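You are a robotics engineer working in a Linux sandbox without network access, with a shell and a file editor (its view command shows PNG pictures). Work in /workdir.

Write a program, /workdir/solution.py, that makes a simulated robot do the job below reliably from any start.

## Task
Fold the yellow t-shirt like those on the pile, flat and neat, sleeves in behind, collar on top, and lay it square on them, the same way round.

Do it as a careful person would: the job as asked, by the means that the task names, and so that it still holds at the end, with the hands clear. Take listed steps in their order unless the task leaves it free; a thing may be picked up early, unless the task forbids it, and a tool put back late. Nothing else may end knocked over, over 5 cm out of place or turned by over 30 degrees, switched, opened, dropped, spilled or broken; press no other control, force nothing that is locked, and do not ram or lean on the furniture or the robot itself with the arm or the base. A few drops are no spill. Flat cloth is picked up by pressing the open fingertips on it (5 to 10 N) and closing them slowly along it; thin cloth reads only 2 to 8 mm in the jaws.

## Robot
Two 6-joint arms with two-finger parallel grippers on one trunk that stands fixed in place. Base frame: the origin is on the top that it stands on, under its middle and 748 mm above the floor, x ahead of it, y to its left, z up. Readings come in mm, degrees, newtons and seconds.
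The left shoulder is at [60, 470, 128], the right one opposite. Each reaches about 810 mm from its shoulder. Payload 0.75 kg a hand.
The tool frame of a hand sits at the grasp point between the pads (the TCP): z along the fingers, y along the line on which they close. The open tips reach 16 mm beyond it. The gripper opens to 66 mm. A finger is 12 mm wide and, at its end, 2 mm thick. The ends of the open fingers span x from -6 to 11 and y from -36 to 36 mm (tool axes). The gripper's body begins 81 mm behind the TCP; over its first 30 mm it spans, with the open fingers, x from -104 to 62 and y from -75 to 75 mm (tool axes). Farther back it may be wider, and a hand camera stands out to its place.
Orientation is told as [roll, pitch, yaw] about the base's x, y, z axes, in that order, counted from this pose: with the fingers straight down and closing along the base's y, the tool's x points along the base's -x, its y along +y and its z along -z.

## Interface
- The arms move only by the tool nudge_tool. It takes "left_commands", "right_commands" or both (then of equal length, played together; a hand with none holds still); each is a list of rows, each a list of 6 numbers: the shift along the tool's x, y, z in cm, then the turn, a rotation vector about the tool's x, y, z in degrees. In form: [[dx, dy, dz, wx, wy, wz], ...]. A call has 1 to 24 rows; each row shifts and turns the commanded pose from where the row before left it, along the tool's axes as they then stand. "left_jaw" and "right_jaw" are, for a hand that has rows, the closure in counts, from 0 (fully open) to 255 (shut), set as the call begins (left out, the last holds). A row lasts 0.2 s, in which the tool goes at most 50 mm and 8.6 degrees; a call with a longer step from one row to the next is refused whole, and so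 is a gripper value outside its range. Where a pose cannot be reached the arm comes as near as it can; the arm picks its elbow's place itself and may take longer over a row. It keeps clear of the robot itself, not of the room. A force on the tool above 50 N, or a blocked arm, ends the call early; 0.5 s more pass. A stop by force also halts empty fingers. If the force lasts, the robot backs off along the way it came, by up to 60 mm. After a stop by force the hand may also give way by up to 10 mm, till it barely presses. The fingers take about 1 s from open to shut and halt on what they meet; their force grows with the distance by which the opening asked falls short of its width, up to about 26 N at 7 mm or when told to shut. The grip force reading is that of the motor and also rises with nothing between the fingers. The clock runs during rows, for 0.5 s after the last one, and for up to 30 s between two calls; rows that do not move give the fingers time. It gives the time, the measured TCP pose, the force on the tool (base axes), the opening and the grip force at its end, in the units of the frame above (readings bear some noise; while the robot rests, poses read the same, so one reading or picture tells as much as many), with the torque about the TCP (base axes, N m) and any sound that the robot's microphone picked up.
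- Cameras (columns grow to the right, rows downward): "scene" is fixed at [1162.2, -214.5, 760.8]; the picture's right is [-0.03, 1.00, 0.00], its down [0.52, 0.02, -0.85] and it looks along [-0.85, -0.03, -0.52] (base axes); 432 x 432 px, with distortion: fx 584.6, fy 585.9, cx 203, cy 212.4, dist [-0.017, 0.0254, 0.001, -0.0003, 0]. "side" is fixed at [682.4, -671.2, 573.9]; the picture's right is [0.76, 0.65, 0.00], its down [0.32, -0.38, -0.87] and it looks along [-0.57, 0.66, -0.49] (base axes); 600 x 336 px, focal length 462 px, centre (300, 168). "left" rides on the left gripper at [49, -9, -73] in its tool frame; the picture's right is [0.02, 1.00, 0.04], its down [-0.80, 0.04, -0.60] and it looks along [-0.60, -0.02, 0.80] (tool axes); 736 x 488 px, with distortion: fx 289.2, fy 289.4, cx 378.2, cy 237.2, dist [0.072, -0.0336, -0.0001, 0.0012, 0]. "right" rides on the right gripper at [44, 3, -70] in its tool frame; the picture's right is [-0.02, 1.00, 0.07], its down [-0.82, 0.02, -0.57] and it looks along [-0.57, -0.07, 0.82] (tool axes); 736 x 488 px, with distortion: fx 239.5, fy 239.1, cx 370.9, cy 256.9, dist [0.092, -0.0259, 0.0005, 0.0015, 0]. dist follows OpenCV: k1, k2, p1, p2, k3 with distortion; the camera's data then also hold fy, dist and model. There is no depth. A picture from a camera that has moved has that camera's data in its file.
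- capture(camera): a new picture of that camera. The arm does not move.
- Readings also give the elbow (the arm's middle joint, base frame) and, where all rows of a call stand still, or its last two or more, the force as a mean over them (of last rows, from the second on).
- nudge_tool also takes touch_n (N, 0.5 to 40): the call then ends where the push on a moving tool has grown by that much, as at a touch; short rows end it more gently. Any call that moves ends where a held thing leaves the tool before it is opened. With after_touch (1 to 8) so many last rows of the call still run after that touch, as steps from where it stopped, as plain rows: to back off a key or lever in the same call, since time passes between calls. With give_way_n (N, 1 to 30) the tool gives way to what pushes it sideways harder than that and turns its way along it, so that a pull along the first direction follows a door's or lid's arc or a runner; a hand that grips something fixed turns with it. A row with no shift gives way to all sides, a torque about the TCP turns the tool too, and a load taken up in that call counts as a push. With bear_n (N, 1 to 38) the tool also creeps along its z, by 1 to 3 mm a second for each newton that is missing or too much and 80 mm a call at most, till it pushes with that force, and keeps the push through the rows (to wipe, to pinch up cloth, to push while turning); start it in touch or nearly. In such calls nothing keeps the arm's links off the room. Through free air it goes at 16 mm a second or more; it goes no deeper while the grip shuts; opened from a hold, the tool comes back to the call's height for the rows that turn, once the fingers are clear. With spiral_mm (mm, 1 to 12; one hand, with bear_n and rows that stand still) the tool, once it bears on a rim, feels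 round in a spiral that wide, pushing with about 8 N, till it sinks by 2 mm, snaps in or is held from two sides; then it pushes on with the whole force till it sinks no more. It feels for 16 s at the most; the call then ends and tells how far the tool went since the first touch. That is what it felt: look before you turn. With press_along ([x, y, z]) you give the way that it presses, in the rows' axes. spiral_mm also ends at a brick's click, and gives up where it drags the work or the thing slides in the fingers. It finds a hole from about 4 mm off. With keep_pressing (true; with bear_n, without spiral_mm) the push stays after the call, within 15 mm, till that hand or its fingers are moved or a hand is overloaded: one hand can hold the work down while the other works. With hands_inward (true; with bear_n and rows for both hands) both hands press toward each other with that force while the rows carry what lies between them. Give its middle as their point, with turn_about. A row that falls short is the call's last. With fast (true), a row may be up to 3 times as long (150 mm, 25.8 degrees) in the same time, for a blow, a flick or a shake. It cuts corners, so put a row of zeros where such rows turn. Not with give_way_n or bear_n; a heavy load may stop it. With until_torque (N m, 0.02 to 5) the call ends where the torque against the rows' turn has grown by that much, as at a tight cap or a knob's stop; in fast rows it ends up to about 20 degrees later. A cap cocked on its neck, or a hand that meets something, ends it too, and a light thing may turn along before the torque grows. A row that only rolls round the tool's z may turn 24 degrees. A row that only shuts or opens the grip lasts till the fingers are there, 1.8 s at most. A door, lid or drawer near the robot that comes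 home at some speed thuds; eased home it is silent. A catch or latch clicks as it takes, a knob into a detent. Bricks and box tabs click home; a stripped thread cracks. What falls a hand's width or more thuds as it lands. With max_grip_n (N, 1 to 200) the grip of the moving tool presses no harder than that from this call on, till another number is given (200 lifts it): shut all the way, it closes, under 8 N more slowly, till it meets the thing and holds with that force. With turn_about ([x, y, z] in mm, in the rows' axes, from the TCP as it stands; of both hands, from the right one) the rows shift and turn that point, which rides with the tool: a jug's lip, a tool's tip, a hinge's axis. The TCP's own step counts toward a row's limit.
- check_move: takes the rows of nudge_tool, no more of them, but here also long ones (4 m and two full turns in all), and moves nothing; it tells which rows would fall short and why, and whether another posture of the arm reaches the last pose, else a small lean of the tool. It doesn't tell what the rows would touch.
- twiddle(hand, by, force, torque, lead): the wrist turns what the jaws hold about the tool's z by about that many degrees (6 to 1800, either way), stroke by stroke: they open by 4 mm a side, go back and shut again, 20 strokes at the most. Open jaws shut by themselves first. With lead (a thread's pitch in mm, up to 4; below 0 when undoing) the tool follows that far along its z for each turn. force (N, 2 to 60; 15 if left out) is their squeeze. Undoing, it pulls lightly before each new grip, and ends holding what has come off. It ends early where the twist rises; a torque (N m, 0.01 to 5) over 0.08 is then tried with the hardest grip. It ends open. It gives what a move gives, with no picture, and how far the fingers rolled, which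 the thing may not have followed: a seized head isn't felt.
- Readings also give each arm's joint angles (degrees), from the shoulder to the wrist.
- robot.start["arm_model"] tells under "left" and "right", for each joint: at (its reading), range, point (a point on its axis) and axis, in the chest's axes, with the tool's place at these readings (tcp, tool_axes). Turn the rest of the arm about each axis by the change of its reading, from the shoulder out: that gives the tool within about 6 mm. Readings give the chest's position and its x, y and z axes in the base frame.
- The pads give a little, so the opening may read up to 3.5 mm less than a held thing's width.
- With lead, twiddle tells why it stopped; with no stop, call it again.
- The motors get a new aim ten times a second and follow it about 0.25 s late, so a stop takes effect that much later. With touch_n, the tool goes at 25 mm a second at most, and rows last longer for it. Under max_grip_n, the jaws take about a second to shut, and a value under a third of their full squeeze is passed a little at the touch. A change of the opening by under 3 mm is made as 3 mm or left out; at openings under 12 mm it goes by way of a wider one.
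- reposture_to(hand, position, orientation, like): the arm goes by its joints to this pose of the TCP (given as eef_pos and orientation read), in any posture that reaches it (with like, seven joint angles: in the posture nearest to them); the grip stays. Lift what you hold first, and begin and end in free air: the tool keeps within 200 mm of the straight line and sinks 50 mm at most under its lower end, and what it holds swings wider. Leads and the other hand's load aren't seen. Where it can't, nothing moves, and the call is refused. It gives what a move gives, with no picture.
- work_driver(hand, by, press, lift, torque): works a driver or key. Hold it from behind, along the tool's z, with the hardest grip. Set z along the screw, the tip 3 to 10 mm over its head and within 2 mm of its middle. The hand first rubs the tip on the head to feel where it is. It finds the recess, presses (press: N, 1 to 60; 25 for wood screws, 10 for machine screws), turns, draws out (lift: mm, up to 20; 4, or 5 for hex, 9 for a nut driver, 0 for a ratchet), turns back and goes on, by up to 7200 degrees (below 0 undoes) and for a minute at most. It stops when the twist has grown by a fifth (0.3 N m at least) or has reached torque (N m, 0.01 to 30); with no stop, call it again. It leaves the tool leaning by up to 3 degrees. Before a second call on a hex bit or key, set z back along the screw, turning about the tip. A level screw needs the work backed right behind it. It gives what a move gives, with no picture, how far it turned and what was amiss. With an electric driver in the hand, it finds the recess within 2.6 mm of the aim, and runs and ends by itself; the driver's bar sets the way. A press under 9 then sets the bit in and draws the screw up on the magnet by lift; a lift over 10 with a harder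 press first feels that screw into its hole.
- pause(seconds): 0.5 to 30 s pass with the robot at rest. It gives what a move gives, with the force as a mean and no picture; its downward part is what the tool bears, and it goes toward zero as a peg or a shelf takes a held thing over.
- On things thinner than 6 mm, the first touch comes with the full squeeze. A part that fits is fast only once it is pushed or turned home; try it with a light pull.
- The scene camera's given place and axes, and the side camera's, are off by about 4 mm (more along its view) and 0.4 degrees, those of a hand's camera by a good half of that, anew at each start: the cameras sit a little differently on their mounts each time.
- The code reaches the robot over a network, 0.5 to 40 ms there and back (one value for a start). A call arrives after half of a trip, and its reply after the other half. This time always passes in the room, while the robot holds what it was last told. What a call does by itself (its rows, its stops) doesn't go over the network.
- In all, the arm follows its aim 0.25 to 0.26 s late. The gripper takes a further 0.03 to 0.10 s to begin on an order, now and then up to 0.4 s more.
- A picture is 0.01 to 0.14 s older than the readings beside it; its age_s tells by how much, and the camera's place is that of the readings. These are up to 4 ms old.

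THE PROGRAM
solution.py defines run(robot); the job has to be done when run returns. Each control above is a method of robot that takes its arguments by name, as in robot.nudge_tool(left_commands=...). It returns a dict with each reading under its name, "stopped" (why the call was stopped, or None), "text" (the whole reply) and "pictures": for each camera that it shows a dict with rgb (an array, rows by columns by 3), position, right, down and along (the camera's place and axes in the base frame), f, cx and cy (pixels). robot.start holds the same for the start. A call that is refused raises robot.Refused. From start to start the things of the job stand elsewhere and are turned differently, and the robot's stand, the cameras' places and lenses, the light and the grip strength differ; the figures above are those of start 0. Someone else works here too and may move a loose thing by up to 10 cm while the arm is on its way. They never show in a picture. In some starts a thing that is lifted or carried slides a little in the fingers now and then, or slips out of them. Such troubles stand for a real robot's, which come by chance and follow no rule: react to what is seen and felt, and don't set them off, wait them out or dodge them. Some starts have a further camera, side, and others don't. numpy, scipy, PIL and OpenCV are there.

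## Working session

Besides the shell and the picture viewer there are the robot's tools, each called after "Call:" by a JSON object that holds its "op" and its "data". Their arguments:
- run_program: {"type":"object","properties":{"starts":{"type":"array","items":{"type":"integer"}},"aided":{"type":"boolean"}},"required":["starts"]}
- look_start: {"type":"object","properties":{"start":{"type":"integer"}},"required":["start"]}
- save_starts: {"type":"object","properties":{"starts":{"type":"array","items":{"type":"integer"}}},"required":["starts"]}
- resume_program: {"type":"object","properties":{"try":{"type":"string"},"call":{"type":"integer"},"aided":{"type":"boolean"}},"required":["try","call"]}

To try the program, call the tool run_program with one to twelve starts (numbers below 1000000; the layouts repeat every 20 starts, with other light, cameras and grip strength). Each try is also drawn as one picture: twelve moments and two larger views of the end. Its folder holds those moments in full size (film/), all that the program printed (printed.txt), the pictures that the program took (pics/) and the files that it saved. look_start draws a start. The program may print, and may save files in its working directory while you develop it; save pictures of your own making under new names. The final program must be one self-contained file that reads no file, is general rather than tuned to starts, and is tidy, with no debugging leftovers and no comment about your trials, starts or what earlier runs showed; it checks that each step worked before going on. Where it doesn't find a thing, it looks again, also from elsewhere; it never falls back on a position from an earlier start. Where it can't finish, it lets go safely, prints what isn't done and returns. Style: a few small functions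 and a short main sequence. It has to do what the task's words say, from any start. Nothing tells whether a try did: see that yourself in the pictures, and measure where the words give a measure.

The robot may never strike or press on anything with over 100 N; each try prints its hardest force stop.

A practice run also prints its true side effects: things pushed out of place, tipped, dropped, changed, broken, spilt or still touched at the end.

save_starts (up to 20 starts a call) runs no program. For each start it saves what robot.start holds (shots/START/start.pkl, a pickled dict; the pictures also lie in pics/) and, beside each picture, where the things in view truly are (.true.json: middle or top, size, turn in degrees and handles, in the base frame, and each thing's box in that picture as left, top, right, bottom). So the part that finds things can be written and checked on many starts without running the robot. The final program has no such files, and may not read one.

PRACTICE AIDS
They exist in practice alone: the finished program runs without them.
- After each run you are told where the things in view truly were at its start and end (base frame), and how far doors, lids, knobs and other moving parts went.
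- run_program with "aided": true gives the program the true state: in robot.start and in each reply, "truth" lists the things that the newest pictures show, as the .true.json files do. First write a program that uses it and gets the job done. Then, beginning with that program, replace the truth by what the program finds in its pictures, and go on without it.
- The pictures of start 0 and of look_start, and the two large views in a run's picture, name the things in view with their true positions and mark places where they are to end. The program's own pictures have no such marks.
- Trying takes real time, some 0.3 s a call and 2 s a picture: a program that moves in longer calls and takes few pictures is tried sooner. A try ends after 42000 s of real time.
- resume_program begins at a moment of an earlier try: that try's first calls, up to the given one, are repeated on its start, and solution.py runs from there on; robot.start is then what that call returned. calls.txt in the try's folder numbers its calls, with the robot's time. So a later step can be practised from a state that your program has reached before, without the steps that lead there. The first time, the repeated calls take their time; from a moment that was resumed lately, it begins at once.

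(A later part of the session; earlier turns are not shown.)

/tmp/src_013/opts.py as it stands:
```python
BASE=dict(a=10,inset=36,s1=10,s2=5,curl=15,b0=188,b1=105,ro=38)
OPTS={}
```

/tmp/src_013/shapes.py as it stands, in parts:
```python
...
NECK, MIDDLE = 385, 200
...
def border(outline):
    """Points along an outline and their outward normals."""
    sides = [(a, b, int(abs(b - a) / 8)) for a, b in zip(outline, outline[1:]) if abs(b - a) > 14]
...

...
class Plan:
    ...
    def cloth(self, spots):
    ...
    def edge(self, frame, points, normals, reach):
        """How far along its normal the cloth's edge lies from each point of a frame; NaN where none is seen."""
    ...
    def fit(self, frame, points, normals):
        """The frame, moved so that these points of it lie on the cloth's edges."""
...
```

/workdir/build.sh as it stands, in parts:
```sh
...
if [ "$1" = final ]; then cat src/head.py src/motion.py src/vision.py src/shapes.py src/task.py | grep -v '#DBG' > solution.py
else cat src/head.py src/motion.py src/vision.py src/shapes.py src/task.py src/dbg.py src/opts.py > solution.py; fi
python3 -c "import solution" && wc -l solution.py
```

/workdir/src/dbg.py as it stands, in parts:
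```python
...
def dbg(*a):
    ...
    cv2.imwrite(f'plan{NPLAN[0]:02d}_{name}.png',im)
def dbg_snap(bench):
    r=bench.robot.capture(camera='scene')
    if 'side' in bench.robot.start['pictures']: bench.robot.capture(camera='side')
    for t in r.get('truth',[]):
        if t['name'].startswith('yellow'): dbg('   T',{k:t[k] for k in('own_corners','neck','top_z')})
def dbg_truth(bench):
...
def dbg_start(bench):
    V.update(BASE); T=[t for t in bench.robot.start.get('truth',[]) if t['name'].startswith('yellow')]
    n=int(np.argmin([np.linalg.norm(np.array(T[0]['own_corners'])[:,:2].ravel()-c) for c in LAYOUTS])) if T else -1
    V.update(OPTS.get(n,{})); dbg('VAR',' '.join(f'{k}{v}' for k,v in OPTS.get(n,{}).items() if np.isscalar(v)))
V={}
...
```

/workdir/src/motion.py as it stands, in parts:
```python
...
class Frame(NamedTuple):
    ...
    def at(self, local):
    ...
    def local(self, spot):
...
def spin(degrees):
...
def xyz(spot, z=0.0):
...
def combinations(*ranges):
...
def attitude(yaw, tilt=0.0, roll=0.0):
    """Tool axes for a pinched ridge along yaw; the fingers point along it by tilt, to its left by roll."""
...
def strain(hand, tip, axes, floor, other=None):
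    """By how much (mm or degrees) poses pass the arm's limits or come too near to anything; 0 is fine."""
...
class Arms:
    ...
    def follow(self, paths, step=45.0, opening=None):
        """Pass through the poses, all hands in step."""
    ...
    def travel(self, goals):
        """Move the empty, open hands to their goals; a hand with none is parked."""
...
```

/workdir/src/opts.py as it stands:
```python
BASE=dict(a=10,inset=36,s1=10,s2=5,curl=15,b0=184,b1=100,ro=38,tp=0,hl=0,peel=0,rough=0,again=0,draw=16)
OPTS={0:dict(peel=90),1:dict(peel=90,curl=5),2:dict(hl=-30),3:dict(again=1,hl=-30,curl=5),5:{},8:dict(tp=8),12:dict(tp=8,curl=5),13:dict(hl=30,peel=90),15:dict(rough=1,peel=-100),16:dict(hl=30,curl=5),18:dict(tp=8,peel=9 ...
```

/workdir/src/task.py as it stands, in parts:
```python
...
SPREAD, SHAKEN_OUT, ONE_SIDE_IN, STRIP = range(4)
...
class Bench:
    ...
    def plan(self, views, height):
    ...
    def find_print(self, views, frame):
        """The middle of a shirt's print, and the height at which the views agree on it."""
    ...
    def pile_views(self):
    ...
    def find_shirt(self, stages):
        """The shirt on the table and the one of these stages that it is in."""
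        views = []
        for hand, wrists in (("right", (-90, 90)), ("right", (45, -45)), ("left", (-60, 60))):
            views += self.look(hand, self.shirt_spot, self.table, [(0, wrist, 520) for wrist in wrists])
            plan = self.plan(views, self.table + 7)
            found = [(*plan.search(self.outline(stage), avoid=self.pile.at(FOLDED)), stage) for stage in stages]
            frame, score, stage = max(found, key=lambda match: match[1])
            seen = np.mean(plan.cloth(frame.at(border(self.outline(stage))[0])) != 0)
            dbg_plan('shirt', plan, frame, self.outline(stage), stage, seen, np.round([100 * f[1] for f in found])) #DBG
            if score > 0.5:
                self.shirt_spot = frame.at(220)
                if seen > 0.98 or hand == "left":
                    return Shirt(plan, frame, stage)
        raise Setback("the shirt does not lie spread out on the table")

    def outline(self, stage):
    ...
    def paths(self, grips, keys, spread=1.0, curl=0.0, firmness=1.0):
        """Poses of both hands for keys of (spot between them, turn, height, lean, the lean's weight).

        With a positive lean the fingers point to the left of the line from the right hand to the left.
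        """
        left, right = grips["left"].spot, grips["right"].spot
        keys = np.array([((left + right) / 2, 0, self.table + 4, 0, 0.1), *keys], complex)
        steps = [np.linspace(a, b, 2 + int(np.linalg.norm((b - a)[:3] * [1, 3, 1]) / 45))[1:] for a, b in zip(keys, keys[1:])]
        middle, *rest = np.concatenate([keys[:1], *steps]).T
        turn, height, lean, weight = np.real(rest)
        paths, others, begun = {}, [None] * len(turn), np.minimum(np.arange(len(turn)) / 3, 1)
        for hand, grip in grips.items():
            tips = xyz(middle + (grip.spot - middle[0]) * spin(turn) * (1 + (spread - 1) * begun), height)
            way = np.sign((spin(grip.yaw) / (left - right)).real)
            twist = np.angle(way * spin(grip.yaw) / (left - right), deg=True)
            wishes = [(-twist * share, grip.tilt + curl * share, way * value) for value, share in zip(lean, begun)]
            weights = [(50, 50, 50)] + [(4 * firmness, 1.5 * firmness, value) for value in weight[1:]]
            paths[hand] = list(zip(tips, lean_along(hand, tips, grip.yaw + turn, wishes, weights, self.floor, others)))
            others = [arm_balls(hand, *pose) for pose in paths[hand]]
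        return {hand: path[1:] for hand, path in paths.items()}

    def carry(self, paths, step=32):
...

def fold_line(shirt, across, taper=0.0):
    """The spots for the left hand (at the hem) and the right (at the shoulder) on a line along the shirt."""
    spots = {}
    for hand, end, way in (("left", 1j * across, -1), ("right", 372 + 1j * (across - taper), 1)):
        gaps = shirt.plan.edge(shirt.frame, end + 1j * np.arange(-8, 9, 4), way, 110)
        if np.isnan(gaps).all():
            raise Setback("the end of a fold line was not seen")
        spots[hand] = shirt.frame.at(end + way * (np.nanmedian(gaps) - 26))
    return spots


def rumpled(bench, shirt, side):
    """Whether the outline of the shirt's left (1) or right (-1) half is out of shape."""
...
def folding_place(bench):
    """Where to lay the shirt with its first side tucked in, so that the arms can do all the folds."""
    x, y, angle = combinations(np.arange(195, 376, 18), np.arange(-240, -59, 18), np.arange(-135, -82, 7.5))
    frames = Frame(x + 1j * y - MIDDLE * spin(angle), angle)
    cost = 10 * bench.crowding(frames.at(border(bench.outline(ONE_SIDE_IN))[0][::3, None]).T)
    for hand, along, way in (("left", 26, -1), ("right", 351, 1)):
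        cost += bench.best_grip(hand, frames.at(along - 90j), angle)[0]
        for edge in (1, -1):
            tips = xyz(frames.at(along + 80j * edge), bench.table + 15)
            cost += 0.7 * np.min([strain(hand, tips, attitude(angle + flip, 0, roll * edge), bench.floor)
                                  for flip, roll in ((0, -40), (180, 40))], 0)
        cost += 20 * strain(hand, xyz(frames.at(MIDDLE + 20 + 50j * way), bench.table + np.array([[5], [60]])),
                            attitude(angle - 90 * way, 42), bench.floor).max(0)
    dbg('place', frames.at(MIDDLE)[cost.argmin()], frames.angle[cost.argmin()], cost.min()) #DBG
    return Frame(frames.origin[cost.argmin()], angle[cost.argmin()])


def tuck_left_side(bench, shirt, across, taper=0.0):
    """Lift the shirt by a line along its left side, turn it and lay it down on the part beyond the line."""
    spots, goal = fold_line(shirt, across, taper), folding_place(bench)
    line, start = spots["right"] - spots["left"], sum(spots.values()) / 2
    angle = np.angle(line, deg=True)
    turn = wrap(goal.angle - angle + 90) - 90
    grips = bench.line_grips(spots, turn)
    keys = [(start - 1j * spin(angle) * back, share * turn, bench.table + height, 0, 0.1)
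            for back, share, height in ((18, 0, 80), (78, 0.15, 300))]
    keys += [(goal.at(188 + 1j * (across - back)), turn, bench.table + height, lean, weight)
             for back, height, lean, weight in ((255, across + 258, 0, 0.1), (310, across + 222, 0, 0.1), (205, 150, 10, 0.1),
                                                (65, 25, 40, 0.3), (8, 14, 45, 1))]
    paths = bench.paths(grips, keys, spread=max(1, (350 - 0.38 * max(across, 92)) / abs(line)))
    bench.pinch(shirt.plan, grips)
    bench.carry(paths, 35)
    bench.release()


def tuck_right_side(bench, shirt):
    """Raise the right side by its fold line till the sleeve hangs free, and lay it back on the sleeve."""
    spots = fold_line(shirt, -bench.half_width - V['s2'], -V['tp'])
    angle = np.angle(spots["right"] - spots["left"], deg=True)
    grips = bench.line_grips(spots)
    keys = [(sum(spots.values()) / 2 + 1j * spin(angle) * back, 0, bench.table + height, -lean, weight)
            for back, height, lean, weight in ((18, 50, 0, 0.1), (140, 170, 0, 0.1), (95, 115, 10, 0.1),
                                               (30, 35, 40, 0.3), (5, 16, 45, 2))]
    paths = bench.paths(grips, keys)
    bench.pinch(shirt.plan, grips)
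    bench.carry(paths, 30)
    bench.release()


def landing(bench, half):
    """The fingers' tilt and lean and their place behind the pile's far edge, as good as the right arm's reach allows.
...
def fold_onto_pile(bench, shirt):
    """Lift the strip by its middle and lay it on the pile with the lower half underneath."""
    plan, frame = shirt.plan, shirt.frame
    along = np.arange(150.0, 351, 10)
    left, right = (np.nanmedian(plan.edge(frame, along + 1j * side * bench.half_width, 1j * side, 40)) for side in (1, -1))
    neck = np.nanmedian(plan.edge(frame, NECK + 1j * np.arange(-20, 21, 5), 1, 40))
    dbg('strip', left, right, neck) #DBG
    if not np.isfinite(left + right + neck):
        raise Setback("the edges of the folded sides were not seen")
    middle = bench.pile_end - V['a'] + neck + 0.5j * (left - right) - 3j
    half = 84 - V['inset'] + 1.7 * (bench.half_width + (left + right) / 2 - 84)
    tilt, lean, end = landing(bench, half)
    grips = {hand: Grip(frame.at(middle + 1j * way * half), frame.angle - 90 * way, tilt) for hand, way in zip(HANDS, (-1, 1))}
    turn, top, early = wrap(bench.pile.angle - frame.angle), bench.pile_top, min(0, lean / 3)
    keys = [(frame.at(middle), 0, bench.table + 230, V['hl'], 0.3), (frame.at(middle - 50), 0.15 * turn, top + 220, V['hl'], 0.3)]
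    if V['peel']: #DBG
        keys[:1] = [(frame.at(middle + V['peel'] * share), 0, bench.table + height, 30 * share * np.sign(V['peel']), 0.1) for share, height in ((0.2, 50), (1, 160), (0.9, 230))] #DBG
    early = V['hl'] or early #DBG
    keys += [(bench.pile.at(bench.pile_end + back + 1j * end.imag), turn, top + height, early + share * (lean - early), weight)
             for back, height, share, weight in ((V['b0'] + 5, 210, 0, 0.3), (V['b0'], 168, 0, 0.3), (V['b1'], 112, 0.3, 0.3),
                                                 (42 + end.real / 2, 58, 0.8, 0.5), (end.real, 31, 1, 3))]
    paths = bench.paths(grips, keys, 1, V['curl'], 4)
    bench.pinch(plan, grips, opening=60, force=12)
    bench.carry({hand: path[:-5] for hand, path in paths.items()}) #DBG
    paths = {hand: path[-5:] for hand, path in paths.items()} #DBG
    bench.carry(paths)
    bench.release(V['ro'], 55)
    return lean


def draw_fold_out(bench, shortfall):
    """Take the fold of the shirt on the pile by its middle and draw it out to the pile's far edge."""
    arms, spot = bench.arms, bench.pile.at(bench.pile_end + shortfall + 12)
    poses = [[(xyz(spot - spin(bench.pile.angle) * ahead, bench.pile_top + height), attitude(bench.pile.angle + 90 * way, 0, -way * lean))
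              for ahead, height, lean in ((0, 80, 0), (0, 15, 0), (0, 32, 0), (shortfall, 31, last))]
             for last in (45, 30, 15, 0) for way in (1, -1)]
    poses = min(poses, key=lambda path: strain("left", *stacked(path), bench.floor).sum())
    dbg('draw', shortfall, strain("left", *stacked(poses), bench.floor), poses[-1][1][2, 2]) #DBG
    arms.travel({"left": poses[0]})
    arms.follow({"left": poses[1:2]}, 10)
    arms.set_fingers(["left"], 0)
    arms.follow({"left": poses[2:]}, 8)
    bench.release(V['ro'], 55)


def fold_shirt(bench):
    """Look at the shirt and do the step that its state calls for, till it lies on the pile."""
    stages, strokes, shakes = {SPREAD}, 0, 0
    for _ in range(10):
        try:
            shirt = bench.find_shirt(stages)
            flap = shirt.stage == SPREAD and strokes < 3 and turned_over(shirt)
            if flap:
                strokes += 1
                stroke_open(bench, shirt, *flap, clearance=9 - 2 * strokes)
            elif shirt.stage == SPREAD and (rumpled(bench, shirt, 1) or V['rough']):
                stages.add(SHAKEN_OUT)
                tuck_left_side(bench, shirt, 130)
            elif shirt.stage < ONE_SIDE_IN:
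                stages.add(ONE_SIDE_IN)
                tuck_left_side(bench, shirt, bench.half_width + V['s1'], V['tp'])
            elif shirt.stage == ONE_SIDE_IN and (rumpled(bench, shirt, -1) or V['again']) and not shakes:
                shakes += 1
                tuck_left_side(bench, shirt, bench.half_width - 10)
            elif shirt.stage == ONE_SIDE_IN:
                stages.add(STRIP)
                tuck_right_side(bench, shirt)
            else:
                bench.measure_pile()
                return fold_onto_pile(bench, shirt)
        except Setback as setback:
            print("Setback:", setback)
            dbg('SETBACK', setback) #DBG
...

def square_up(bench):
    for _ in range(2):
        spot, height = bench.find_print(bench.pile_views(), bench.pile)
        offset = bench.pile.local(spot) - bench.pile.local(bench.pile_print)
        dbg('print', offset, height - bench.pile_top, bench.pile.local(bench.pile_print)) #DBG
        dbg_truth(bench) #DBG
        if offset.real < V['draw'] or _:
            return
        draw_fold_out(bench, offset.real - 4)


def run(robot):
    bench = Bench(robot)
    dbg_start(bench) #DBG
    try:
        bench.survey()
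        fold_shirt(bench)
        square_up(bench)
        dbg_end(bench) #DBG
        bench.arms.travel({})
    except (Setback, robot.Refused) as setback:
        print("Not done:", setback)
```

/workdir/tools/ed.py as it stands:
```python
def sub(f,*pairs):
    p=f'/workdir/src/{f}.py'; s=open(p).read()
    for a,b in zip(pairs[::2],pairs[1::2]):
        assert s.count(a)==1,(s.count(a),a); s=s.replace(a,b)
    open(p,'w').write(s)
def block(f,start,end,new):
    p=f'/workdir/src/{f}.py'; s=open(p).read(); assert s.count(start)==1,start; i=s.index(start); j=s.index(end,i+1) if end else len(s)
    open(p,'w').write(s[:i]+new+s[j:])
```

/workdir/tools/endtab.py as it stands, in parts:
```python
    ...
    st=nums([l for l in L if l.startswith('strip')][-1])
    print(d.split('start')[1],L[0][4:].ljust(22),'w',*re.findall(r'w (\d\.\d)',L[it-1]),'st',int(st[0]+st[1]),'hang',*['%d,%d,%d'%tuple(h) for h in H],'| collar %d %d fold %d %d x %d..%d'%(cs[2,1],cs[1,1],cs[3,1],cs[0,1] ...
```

View /workdir/view/a.png

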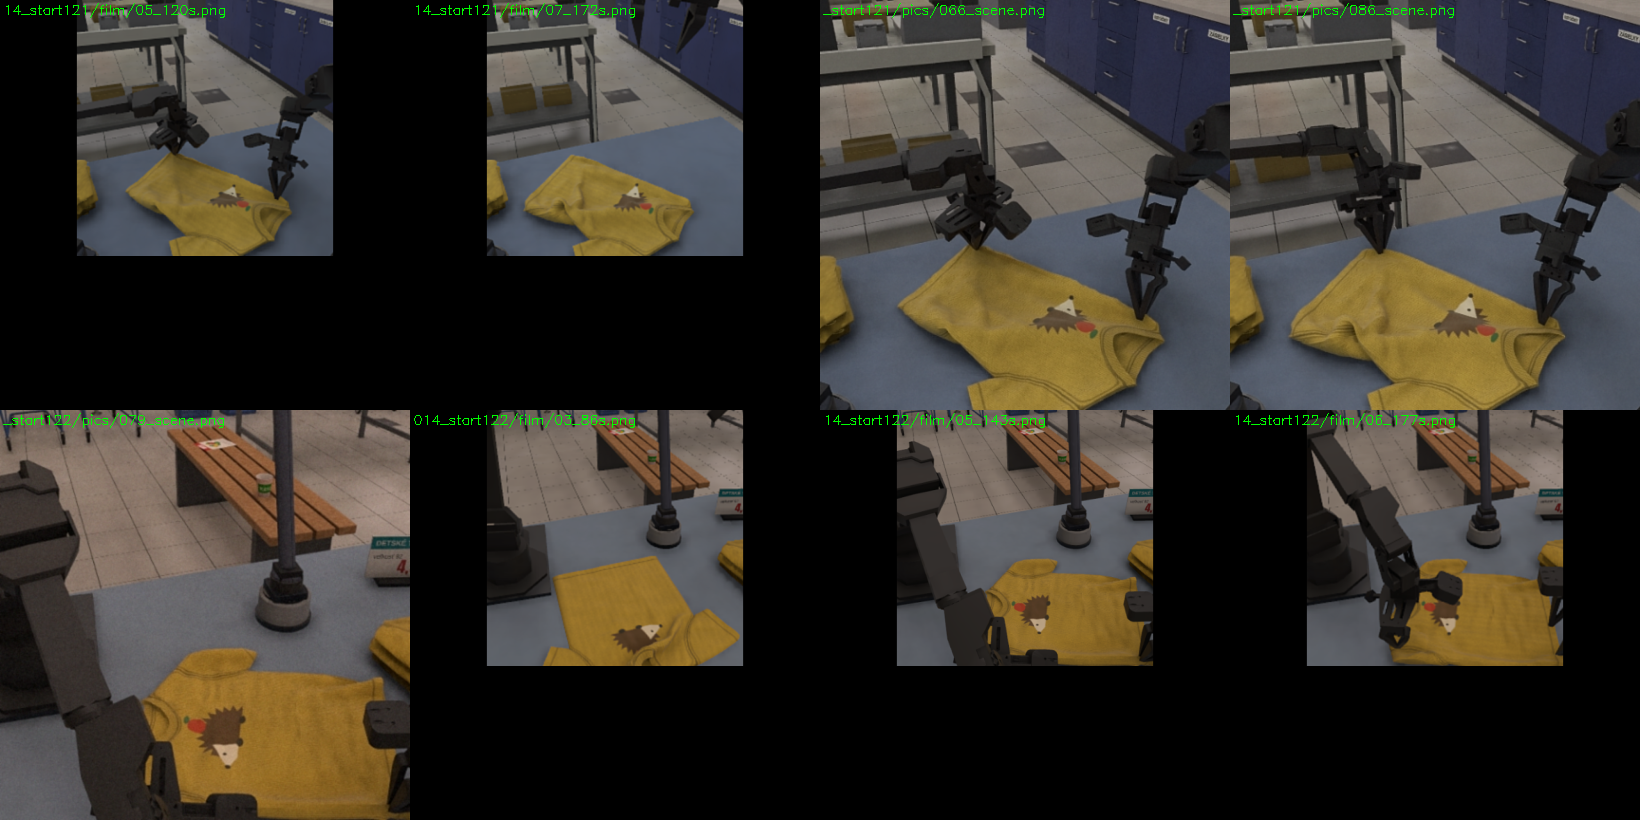

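```bash
cd /workdir && cp -r src /tmp/src_014 && cat > /tmp/e2.py <<'E'
exec(open('tools/ed.py').read())
sub('task',
'''            seen = np.mean(plan.cloth(frame.at(border(self.outline(stage))[0])) != 0)
''','''            points, normals = border(self.outline(stage))
            if stage in (SHAKEN_OUT, ONE_SIDE_IN):
                frame = plan.fit(frame, points[points.imag < 70], normals[points.imag < 70])
            seen = np.mean(plan.cloth(frame.at(points)) != 0)
            dbg_edges(plan, frame, stage) #DBG
''',
'''def fold_line(shirt, across, taper=0.0):''','''def fold_line(shirt, across):''',
'''(("left", 1j * across, -1), ("right", 372 + 1j * (across - taper), 1))''','''(("left", 1j * across * (1 - V['tp'] / 100), -1), ("right", 372 + 1j * across * (1 + V['tp'] / 100), 1))''',
'''shirt, across, taper=0.0):''','''shirt, across):''',
'''fold_line(shirt, across, taper)''','''fold_line(shirt, across)''',
''' - V['s2'], -V['tp'])''',''' - V['s2'])''',
''' + V['s1'], V['tp'])
            elif shirt.stage == ONE_SIDE_IN and (rumpled(bench, shirt, -1) or V['again']) and not shakes:
                shakes += 1
                tuck_left_side(bench, shirt, bench.half_width - 10)
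''',''' + V['s1'])
''',
'''stages, strokes, shakes = {SPREAD}, 0, 0''','''stages, strokes = {SPREAD}, 0''',
'''(rumpled(bench, shirt, 1) or V['rough'])''','''rumpled(bench, shirt, 1)''',
'''    middle = bench.pile_end - V['a'] + neck + 0.5j * (left - right) - 3j
''','',
'''    tilt, lean, end = landing(bench, half)
''','''    tilt, lean, end = landing(bench, half)
    middle = bench.pile_end - V['a'] - min(lean, 0) / 6 + neck + 0.5j * (left - right) - 3j
''',
'''frames.at(MIDDLE + 20 + 50j * way)''','''frames.at(MIDDLE + 12 + 50j * way)''',
'''grip.tilt + curl * share, way * value) for value, share in zip(lean, begun)]''','''grip.tilt + curl * bent, way * value) for value, share, bent in zip(lean, begun, begun - V['unc'] * np.clip(np.arange(len(turn)) - len(turn) + 6, 0, 2) / 2)]''',
'''    bench.carry(paths)
''','''    if V['wig']: #DBG
        paths = {hand: [(tip + xyz(1j * spin(bench.pile.angle) * V['wig'] * k), axes) for i, (tip, axes) in enumerate(path) for k in ((0, 1, 1, -1, -1, 0) if i in (1, 2) else (0,))] for hand, path in paths.items()} #DBG
    bench.carry(paths)
''',
'''path[:-5] for hand, path in paths.items()})''','''path[:-5] for hand, path in paths.items()}, V['sp'])''',
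'''    return lean
''','')
block('task','def draw_fold_out(','def fold_shirt(','''def smooth(bench):
    """Pat the shirt on the pile flat."""
    if V['pat'] == 1:
        keys = [(along + 1j * across, height) for along in (335, 280, 228) for across in (-20, 20) for height in (60, 6, 6, 60)]
    else:
        keys = [(along + 1j * across, height) for across in (-25, 25) for along, height in ((275, 75), (275, 32), (235, 26), (195, 24), (195, 75))]
    spots, heights = np.transpose(keys)
    tips = xyz(bench.pile.at(spots), bench.pile_top + heights.real)
    axes = min((attitude(bench.pile.angle + flip) for flip in (0, 180)), key=lambda axes: strain("left", tips, axes, bench.floor).sum())
    bench.arms.travel({"left": (tips[0], axes)})
    bench.arms.follow({"left": [(tip, axes) for tip in tips]}, 14)


''')
block('task','def square_up(','def run(','''def square_up(bench):
    for _ in range(2):
        spot, height = bench.find_print(bench.pile_views(), bench.pile)
        offset = bench.pile.local(spot) - bench.pile.local(bench.pile_print)
        dbg('print', offset, height - bench.pile_top) #DBG
        dbg_truth(bench) #DBG
        if not V['pat'] or _:
            return
        smooth(bench)


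''')
sub('dbg','''def dbg_snap(''','''def dbg_edges(plan,frame,stage):
    P=np.dot([1,1j],combinations(np.arange(222,340,2),np.arange(-68,69,2))); c=np.average(P,weights=(plan.cloth(frame.at(P))<0)+1e-9); A=np.array([25,190,345])
    dbg('edges',stage,c,*([82+plan.edge(frame,A+82j*s,1j*s,45) for s in (1,-1)][:stage-1] if stage else []))
def dbg_snap(''')
open('src/opts.py','w').write('''BASE=dict(a=10,inset=36,s1=6,s2=6,curl=15,b0=184,b1=100,ro=38,tp=3,hl=0,peel=90,unc=0,wig=0,pat=0,sp=32)
OPTS={0:dict(pat=1),2:dict(pat=1,curl=8),3:dict(pat=2,unc=1),4:dict(unc=1,wig=15,pat=1),5:dict(pat=2),6:dict(curl=8,hl=-22),8:dict(unc=1,pat=2),9:dict(curl=0,pat=1),14:dict(peel=0,hl=-30,unc=1),16:dict(curl=8,wig=15,unc=1),17:dict(curl=8,sp=48,pat=2),19:dict(pat=1,curl=8)}
''')
E
python3 /tmp/e2.py && ./build.sh && python3 tools/fake.py 4 && grep -E 'edges|print|SETB' /tmp/fake4/log.txt; sed -i 's/^    V.update(OPTS.get(n,{}));/    n=int(__import__("os").environ.get("LAYOUT",n)); V.update(OPTS.get(n,{}));/' src/dbg.py; ./build.sh; LAYOUT=4 python3 tools/fake.py 4 & LAYOUT=5 python3 tools/fake.py 5; wait
```

```text
974 solution.py
4 clock 223.7 cpu 12
edges 0 (259,-1)
edges 0 (260,-1)
edges 2 (260,-2) [80.5 79.5 80.5]
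edges 3 (260,-1) [81.5 81.5 80.5] [80.5 81.5 82.5]
print (21,3) 25.0
974 solution.py
5 clock 253.7 cpu 13
4 clock 259.2 cpu 13
```

Call:
{"op": "run_program", "data": {"starts": [140,142,143,144,145,146,148,149,154,256,157,159], "aided": true}}

```text
start 140: the program ran to its end; ended at 299 s after 129 calls; force stops 0; side effects: none; picture: runs/015_start140/film.png
truly, at the start (base frame, mm): yellow t-shirt middle [254.0, -188.0, -5.0], its own corners (two of the hem, then the upper outer ends) [[56.0, -33.0, -7.0], [45.0, -334.0, -6.0], [375.0, -382.0, -7.0], [368.0, 31.0, -6.0]], the middle of its top edge [427.0, -204.0, -4.0], 99% lying open; folded yellow t-shirt middle [339.0, 184.0, 42.0], turned 88.0 degrees; folded yellow t-shirt middle [338.0, 179.0, 22.0], turned 89.0 degrees; folded yellow t-shirt middle [343.0, 185.0, 1.0], turned 86.0 degrees
truly, at the end (base frame, mm): yellow t-shirt middle [346.0, 187.0, 63.0], its own corners (two of the hem, then the upper outer ends) [[276.0, 156.0, 61.0], [279.0, 205.0, 62.0], [279.0, 195.0, 64.0], [299.0, 170.0, 61.0]], the middle of its top edge [250.0, 198.0, 54.0], 28% lying open; folded yellow t-shirt middle [340.0, 184.0, 42.0], turned 88.0 degrees; folded yellow t-shirt middle [338.0, 179.0, 22.0], turned 89.0 degrees; folded yellow t-shirt middle [343.0, 185.0, 1.0], turned 86.0 degrees

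start 142: the program ran to its end; ended at 370 s after 161 calls; force stops 0; side effects: none; picture: runs/015_start142/film.png
truly, at the start (base frame, mm): yellow t-shirt middle [296.0, -193.0, -6.0], its own corners (two of the hem, then the upper outer ends) [[84.0, -54.0, -8.0], [106.0, -355.0, -7.0], [421.0, -405.0, -8.0], [403.0, 23.0, -8.0]], the middle of its top edge [429.0, -216.0, -8.0], 96% lying open; folded yellow t-shirt middle [211.0, 198.0, 41.0], turned 96.0 degrees; folded yellow t-shirt middle [211.0, 192.0, 20.0], turned 97.0 degrees; folded yellow t-shirt middle [215.0, 200.0, 0.0], turned 95.0 degrees
truly, at the end (base frame, mm): yellow t-shirt middle [215.0, 201.0, 64.0], its own corners (two of the hem, then the upper outer ends) [[141.0, 107.0, 74.0], [153.0, 249.0, 59.0], [172.0, 290.0, 44.0], [157.0, 155.0, 58.0]], the middle of its top edge [113.0, 193.0, 53.0], 34% lying open; folded yellow t-shirt middle [211.0, 198.0, 41.0], turned 96.0 degrees; folded yellow t-shirt middle [211.0, 192.0, 20.0], turned 97.0 degrees; folded yellow t-shirt middle [215.0, 200.0, 0.0], turned 94.0 degrees

start 143: the program ran to its end; ended at 314 s after 139 calls; force stops 0; side effects: none; picture: runs/015_start143/film.png
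truly, at the start (base frame, mm): yellow t-shirt middle [398.0, -200.0, -2.0], its own corners (two of the hem, then the upper outer ends) [[205.0, -37.0, -3.0], [185.0, -337.0, -3.0], [486.0, -435.0, -2.0], [508.0, 21.0, 7.0]], the middle of its top edge [575.0, -209.0, -3.0], 100% lying open; folded yellow t-shirt middle [408.0, 197.0, 46.0], turned 96.0 degrees; folded yellow t-shirt middle [408.0, 188.0, 26.0], turned 97.0 degrees; folded yellow t-shirt middle [412.0, 195.0, 5.0], turned 95.0 degrees; price stand middle [94.0, 330.0, 51.0], turned 21.0 degrees
truly, at the end (base frame, mm): yellow t-shirt middle [425.0, 210.0, 73.0], its own corners (two of the hem, then the upper outer ends) [[359.0, 168.0, 58.0], [377.0, 252.0, 59.0], [345.0, 253.0, 74.0], [376.0, 209.0, 71.0]], the middle of its top edge [329.0, 186.0, 58.0], 28% lying open; folded yellow t-shirt middle [408.0, 197.0, 46.0], turned 96.0 degrees; folded yellow t-shirt middle [408.0, 188.0, 26.0], turned 97.0 degrees; price stand middle [94.0, 330.0, 51.0], turned 21.0 degrees; folded yellow t-shirt middle [412.0, 195.0, 5.0], turned 95.0 degrees

start 144: the program ran to its end; ended at 316 s after 139 calls; force stops 0; side effects: none; picture: runs/015_start144/film.png
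truly, at the start (base frame, mm): yellow t-shirt middle [292.0, -186.0, -2.0], its own corners (two of the hem, then the upper outer ends) [[78.0, -48.0, -3.0], [96.0, -348.0, -2.0], [407.0, -410.0, -1.0], [379.0, 50.0, -1.0]], the middle of its top edge [472.0, -175.0, -3.0], 100% lying open; folded yellow t-shirt middle [223.0, 193.0, 46.0], turned 81.0 degrees; folded yellow t-shirt middle [223.0, 188.0, 26.0], turned 82.0 degrees; folded yellow t-shirt middle [230.0, 194.0, 6.0], turned 79.0 degrees
truly, at the end (base frame, mm): yellow t-shirt middle [233.0, 190.0, 67.0], its own corners (two of the hem, then the upper outer ends) [[151.0, 142.0, 63.0], [158.0, 229.0, 65.0], [183.0, 185.0, 72.0], [175.0, 196.0, 67.0]], the middle of its top edge [139.0, 220.0, 58.0], 30% lying open; folded yellow t-shirt middle [223.0, 193.0, 46.0], turned 81.0 degrees; folded yellow t-shirt middle [223.0, 188.0, 26.0], turned 82.0 degrees; folded yellow t-shirt middle [230.0, 194.0, 6.0], turned 79.0 degrees

start 145: the program ran to its end; ended at 301 s after 130 calls; force stops 0; side effects: none; picture: runs/015_start145/film.png
truly, at the start (base frame, mm): yellow t-shirt middle [420.0, -193.0, -3.0], its own corners (two of the hem, then the upper outer ends) [[228.0, -34.0, -4.0], [209.0, -333.0, -4.0], [435.0, -291.0, 16.0], [540.0, 23.0, -4.0]], the middle of its top edge [599.0, -213.0, -4.0], 98% lying open; folded yellow t-shirt middle [498.0, 201.0, 45.0], turned 91.0 degrees; folded yellow t-shirt middle [497.0, 193.0, 24.0], turned 92.0 degrees; folded yellow t-shirt middle [502.0, 200.0, 4.0], turned 89.0 degrees; price stand middle [112.0, 328.0, 50.0], turned 26.0 degrees
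truly, at the end (base frame, mm): yellow t-shirt middle [523.0, 209.0, 68.0], its own corners (two of the hem, then the upper outer ends) [[440.0, 144.0, 63.0], [454.0, 259.0, 62.0], [480.0, 259.0, 64.0], [480.0, 228.0, 60.0]], the middle of its top edge [419.0, 207.0, 56.0], 29% lying open; price stand middle [112.0, 328.0, 50.0], turned 26.0 degrees; folded yellow t-shirt middle [498.0, 201.0, 45.0], turned 91.0 degrees; folded yellow t-shirt middle [497.0, 193.0, 24.0], turned 92.0 degrees; folded yellow t-shirt middle [502.0, 200.0, 4.0], turned 89.0 degrees

start 146: the program ran to its end; ended at 275 s after 126 calls; force stops 0; side effects: none; picture: runs/015_start146/film.png
truly, at the start (base frame, mm): yellow t-shirt middle [303.0, -195.0, -1.0], its own corners (two of the hem, then the upper outer ends) [[90.0, -56.0, -1.0], [106.0, -356.0, -1.0], [416.0, -420.0, 0.0], [391.0, 40.0, 0.0]], the middle of its top edge [483.0, -186.0, -1.0], 100% lying open; folded yellow t-shirt middle [245.0, 167.0, 48.0], turned 73.0 degrees; folded yellow t-shirt middle [246.0, 164.0, 27.0], turned 74.0 degrees; folded yellow t-shirt middle [253.0, 168.0, 7.0], turned 71.0 degrees
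truly, at the end (base frame, mm): yellow t-shirt middle [259.0, 165.0, 76.0], its own corners (two of the hem, then the upper outer ends) [[209.0, 123.0, 89.0], [192.0, 227.0, 70.0], [234.0, 218.0, 83.0], [220.0, 158.0, 78.0]], the middle of its top edge [173.0, 197.0, 66.0], 26% lying open; folded yellow t-shirt middle [245.0, 167.0, 48.0], turned 73.0 degrees; folded yellow t-shirt middle [246.0, 164.0, 27.0], turned 74.0 degrees; folded yellow t-shirt middle [253.0, 168.0, 7.0], turned 71.0 degrees

start 148: the program ran to its end; ended at 424 s after 189 calls; force stops 0; side effects: none; picture: runs/015_start148/film.png
truly, at the start (base frame, mm): yellow t-shirt middle [348.0, -135.0, -5.0], its own corners (two of the hem, then the upper outer ends) [[98.0, -148.0, -6.0], [291.0, -372.0, -6.0], [576.0, -232.0, -6.0], [280.0, -76.0, 6.0]], the middle of its top edge [480.0, -8.0, -6.0], 94% lying open; folded yellow t-shirt middle [154.0, 187.0, 43.0], turned 118.0 degrees; folded yellow t-shirt middle [156.0, 183.0, 22.0], turned 119.0 degrees; folded yellow t-shirt middle [159.0, 192.0, 2.0], turned 117.0 degrees
truly, at the end (base frame, mm): yellow t-shirt middle [156.0, 199.0, 68.0], its own corners (two of the hem, then the upper outer ends) [[130.0, 102.0, 54.0], [78.0, 203.0, 72.0], [96.0, 184.0, 79.0], [136.0, 116.0, 68.0]], the middle of its top edge [65.0, 173.0, 54.0], 32% lying open; folded yellow t-shirt middle [154.0, 187.0, 43.0], turned 118.0 degrees; folded yellow t-shirt middle [156.0, 183.0, 22.0], turned 119.0 degrees; folded yellow t-shirt middle [159.0, 192.0, 2.0], turned 117.0 degrees

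start 149: the program ran to its end; ended at 311 s after 137 calls; force stops 0; side effects: none; picture: runs/015_start149/film.png
truly, at the start (base frame, mm): yellow t-shirt middle [267.0, -215.0, -6.0], its own corners (two of the hem, then the upper outer ends) [[81.0, -43.0, -6.0], [47.0, -342.0, -5.0], [342.0, -456.0, -5.0], [394.0, 2.0, -5.0]], the middle of its top edge [447.0, -236.0, -6.0], 100% lying open; folded yellow t-shirt middle [347.0, 152.0, 43.0], turned 84.0 degrees; folded yellow t-shirt middle [345.0, 146.0, 22.0], turned 86.0 degrees; folded yellow t-shirt middle [351.0, 153.0, 2.0], turned 83.0 degrees
truly, at the end (base frame, mm): yellow t-shirt middle [354.0, 158.0, 64.0], its own corners (two of the hem, then the upper outer ends) [[274.0, 114.0, 67.0], [278.0, 230.0, 55.0], [305.0, 236.0, 70.0], [301.0, 173.0, 58.0]], the middle of its top edge [255.0, 165.0, 55.0], 30% lying open; folded yellow t-shirt middle [347.0, 152.0, 43.0], turned 84.0 degrees; folded yellow t-shirt middle [345.0, 146.0, 22.0], turned 86.0 degrees; folded yellow t-shirt middle [351.0, 153.0, 2.0], turned 83.0 degrees

start 154: the program ran to its end; ended at 270 s after 119 calls; force stops 0; side effects: none; picture: runs/015_start154/film.png
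truly, at the start (base frame, mm): yellow t-shirt middle [292.0, -193.0, -1.0], its own corners (two of the hem, then the upper outer ends) [[83.0, -48.0, -1.0], [91.0, -349.0, 0.0], [400.0, -420.0, 0.0], [387.0, 40.0, 0.0]], the middle of its top edge [472.0, -188.0, -1.0], 100% lying open; folded yellow t-shirt middle [355.0, 187.0, 48.0], turned 90.0 degrees; folded yellow t-shirt middle [353.0, 182.0, 27.0], turned 92.0 degrees; folded yellow t-shirt middle [359.0, 189.0, 7.0], turned 89.0 degrees
truly, at the end (base frame, mm): yellow t-shirt middle [365.0, 196.0, 74.0], its own corners (two of the hem, then the upper outer ends) [[289.0, 149.0, 65.0], [308.0, 243.0, 69.0], [310.0, 206.0, 67.0], [322.0, 211.0, 63.0]], the middle of its top edge [265.0, 205.0, 60.0], 29% lying open; folded yellow t-shirt middle [357.0, 187.0, 48.0], turned 90.0 degrees; folded yellow t-shirt middle [356.0, 182.0, 27.0], turned 92.0 degrees; folded yellow t-shirt middle [362.0, 188.0, 7.0], turned 89.0 degrees

start 256: the program ran to its end; ended at 256 s after 117 calls; force stops 0; side effects: none; picture: runs/015_start256/film.png
truly, at the start (base frame, mm): yellow t-shirt middle [295.0, -188.0, -3.0], its own corners (two of the hem, then the upper outer ends) [[77.0, -56.0, -3.0], [104.0, -356.0, -2.0], [416.0, -409.0, -2.0], [375.0, 50.0, -2.0]], the middle of its top edge [474.0, -172.0, -3.0], 100% lying open; folded yellow t-shirt middle [182.0, 197.0, 46.0], turned 120.0 degrees; folded yellow t-shirt middle [185.0, 192.0, 25.0], turned 121.0 degrees; folded yellow t-shirt middle [187.0, 198.0, 5.0], turned 119.0 degrees
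truly, at the end (base frame, mm): yellow t-shirt middle [185.0, 208.0, 71.0], its own corners (two of the hem, then the upper outer ends) [[147.0, 104.0, 65.0], [104.0, 205.0, 69.0], [115.0, 221.0, 73.0], [135.0, 202.0, 62.0]], the middle of its top edge [93.0, 158.0, 61.0], 29% lying open; folded yellow t-shirt middle [182.0, 197.0, 46.0], turned 120.0 degrees; folded yellow t-shirt middle [185.0, 192.0, 25.0], turned 121.0 degrees; folded yellow t-shirt middle [187.0, 198.0, 5.0], turned 119.0 degrees

start 157: the program ran to its end; ended at 286 s after 131 calls; force stops 0; side effects: none; picture: runs/015_start157/film.png
truly, at the start (base frame, mm): yellow t-shirt middle [290.0, -190.0, -2.0], its own corners (two of the hem, then the upper outer ends) [[80.0, -48.0, -3.0], [92.0, -349.0, -2.0], [401.0, -416.0, -2.0], [382.0, 44.0, -2.0]], the middle of its top edge [470.0, -183.0, -3.0], 100% lying open; folded yellow t-shirt middle [212.0, 150.0, 46.0], turned 119.0 degrees; folded yellow t-shirt middle [215.0, 146.0, 25.0], turned 120.0 degrees; folded yellow t-shirt middle [217.0, 152.0, 5.0], turned 117.0 degrees
truly, at the end (base frame, mm): yellow t-shirt middle [221.0, 160.0, 71.0], its own corners (two of the hem, then the upper outer ends) [[169.0, 86.0, 68.0], [142.0, 141.0, 71.0], [196.0, 122.0, 79.0], [172.0, 139.0, 63.0]], the middle of its top edge [130.0, 125.0, 58.0], 28% lying open; folded yellow t-shirt middle [212.0, 150.0, 46.0], turned 119.0 degrees; folded yellow t-shirt middle [215.0, 146.0, 25.0], turned 120.0 degrees; folded yellow t-shirt middle [217.0, 152.0, 5.0], turned 117.0 degrees

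start 159: the program ran to its end; ended at 322 s after 141 calls; force stops 0; side effects: none; picture: runs/015_start159/film.png
truly, at the start (base frame, mm): yellow t-shirt middle [439.0, -103.0, 2.0], its own corners (two of the hem, then the upper outer ends) [[241.0, 56.0, 1.0], [232.0, -245.0, 1.0], [520.0, -334.0, 3.0], [552.0, 122.0, 2.0]], the middle of its top edge [617.0, -113.0, 1.0], 100% lying open; folded yellow t-shirt middle [427.0, 272.0, 50.0], turned 81.0 degrees; folded yellow t-shirt middle [425.0, 267.0, 30.0], turned 82.0 degrees; folded yellow t-shirt middle [432.0, 272.0, 9.0], turned 80.0 degrees; price stand middle [197.0, 441.0, 55.0], turned 92.0 degrees
truly, at the end (base frame, mm): yellow t-shirt middle [425.0, 253.0, 71.0], its own corners (two of the hem, then the upper outer ends) [[386.0, 177.0, 13.0], [389.0, 301.0, 63.0], [376.0, 288.0, 61.0], [395.0, 264.0, 66.0]], the middle of its top edge [315.0, 259.0, 54.0], 30% lying open; price stand middle [197.0, 441.0, 55.0], turned 92.0 degrees; folded yellow t-shirt middle [427.0, 272.0, 50.0], turned 81.0 degrees; folded yellow t-shirt middle [425.0, 267.0, 30.0], turned 82.0 degrees; folded yellow t-shirt middle [432.0, 272.0, 9.0], turned 80.0 degrees
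```

```bash
cd /workdir && python3 tools/rep.py 015 plans 142 148 159; python3 tools/rep.py 015 end; sed -i "s/'mean',e\[24:25\])/'mean',int(e[24]),*(['->',*nums(E[-1])[[20,24]].astype(int)] if len(E)>1 else []))/" tools/endtab.py; python3 tools/endtab.py 015; for d in runs/015_*; do echo ${d#*start} $(grep -m1 '^pile' $d/log.txt | awk '{print $(NF-1)}') $(grep '^edges 0' $d/log.txt | tail -1 | cut -c9-) $(grep '^edges 2' $d/log.txt | tail -1 | cut -c9-) $(grep '^edges 3' $d/log.txt | tail -1 | cut -c9-) $(grep -E '^(print)' $d/log.txt) | sed 's/\.[05]//g'; done
```

```text
140 pat1                   w 6.1 6.4 st -3 hang 5,32,140 19,-13,140 25,1,140 1,21,130 | collar 80 -89 fold 66 -78 x -94..88 slv 58,-7 33,16 top 40 mean 15 -> 30 11
142 pat1 curl8             w 6.5 6.2 st 14 hang 33,63,161 18,-63,147 0,-101,125 24,23,139 | collar 117 -82 fold 94 -83 x -87..95 slv 34,-95 55,37 top 44 mean 18 -> 35 13
143 pat2 unc1              w 4.5 6.0 st -1 hang -13,25,142 -29,-57,134 14,-56,134 12,-20,118 | collar 100 -95 fold 71 -91 x -85..88 slv 59,-63 38,-18 top 53 mean 18 -> 60 17
144 unc1 wig15 pat1        w 7.1 6.5 st 1 hang 58,52,126 62,-16,125 33,17,115 34,7,123 | collar 104 -94 fold 78 -78 x -97..85 slv 37,15 47,6 top 36 mean 14 -> 33 11
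145 pat2                   w 6.6 6.9 st 5 hang 20,57,144 1,-40,140 -18,-45,119 -4,-16,115 | collar 97 -82 fold 79 -74 x -93..89 slv 23,-51 25,-23 top 49 mean 15 -> 43 13
146 curl8 hl-22            w 6.0 6.7 st 7 hang 10,34,146 23,-45,152 14,-49,122 -10,9,137 | collar 75 -82 fold 84 -80 x -94..78 slv 25,-46 21,16 top 42 mean 18
148 unc1 pat2              w 6.1 4.4 st 27 hang 16,53,142 15,-54,142 35,-39,131 40,34,128 | collar 96 -99 fold 90 -97 x -83..86 slv 54,-25 49,54 top 42 mean 15 -> 42 15
149 curl0 pat1             w 4.9 6.8 st 3 hang 24,43,144 7,-76,143 14,-84,130 -4,-7,127 | collar 90 -89 fold 81 -83 x -92..90 slv 49,-78 47,-14 top 36 mean 14 -> 32 11
154 peel0 hl-30 unc1       w 5.5 6.4 st 4 hang 4,36,140 0,-47,138 2,-13,139 -10,-17,123 | collar 87 -98 fold 84 -85 x -88..92 slv 47,-19 35,-24 top 39 mean 16
157 curl8 sp48 pat2        w 6.5 6.5 st 6 hang 18,39,147 26,-19,146 13,19,108 -5,-2,134 | collar 75 -93 fold 79 -79 x -92..84 slv 28,17 40,-10 top 37 mean 15 -> 37 15
159 pat1 curl8             w 4.1 6.2 st 0 hang -43,101,154 -15,-29,143 1,-12,137 -26,3,126 | collar 110 -64 fold 77 -82 x -68..105 slv 54,-8 30,13 top 53 mean 13 -> 39 11
256 curl8 wig15 unc1       w 5.6 5.9 st 3 hang 22,61,148 10,-39,146 8,-49,130 9,-21,123 | collar 89 -99 fold 80 -84 x -85..97 slv 46,-54 38,-28 top 43 mean 15
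140 81 (261,2) (263,-5) [76 78 82] (261,-5) [77 79 84] [77 80 85] print (13,-7) 32 print (13,-9) 27
142 79.9 (256,-2) (262,-3) [ 82 93 102] (264,-2) [ 83 94 105] [95 80 84] print (7,-5) 25 print (9,-4) 16
143 80.3 (262,-1) (261,-9) [60 77 83] (261,-10) [62 78 83] [75 76 87] print (10,-9) 32 print (-18,-7) 28
144 80.8 (262,-1) (261,-5) [73 80 85] (262,-4) [83 82 86] [81 81 85] print (4,-5) 29 print (6,-9) 25
145 81.4 (261,2) (262,-4) [84 83 86] (264,-3) [82 82 86] [81 83 85] print (10,-1) 27 print (-4,-14) 28
146 80.6 (263,-0) (264,-7) [77 80 83] (263,-6) [85 84 83] [86 84 88] print (-2,-7) 30
148 81.7 (264,1) (258,-3) [ 96 103 115] (258,-3) [ 91 101 124] [90 87 74] print (7,-20) 35 print (5,-20) 32
149 81.1 (262,-1) (259,-4) [78 83 84] (262,-5) [79 83 84] [82 80 87] print (5,-3) 25 print (6,-6) 25
154 81 (262,0) (260,-4) [81 84 86] (264,-4) [76 83 88] [75 83 87] print (9,-11) 32
157 80 (262,-1) (261,-8) [75 76 79] (261,-5) [82 81 86] [82 83 81] print (6,-9) 30 print (7,-9) 30
159 80.4 (262,2) (264,-7) [88 79 80] (257,-5) [84 79 82] [81 82 83] print (21,5) 31 print (30,9) 22
256 82.3 (262,-1) (260,-3) [78 82 85] (263,-3) [83 80 85] [84 82 87] print (6,-4) 21
```

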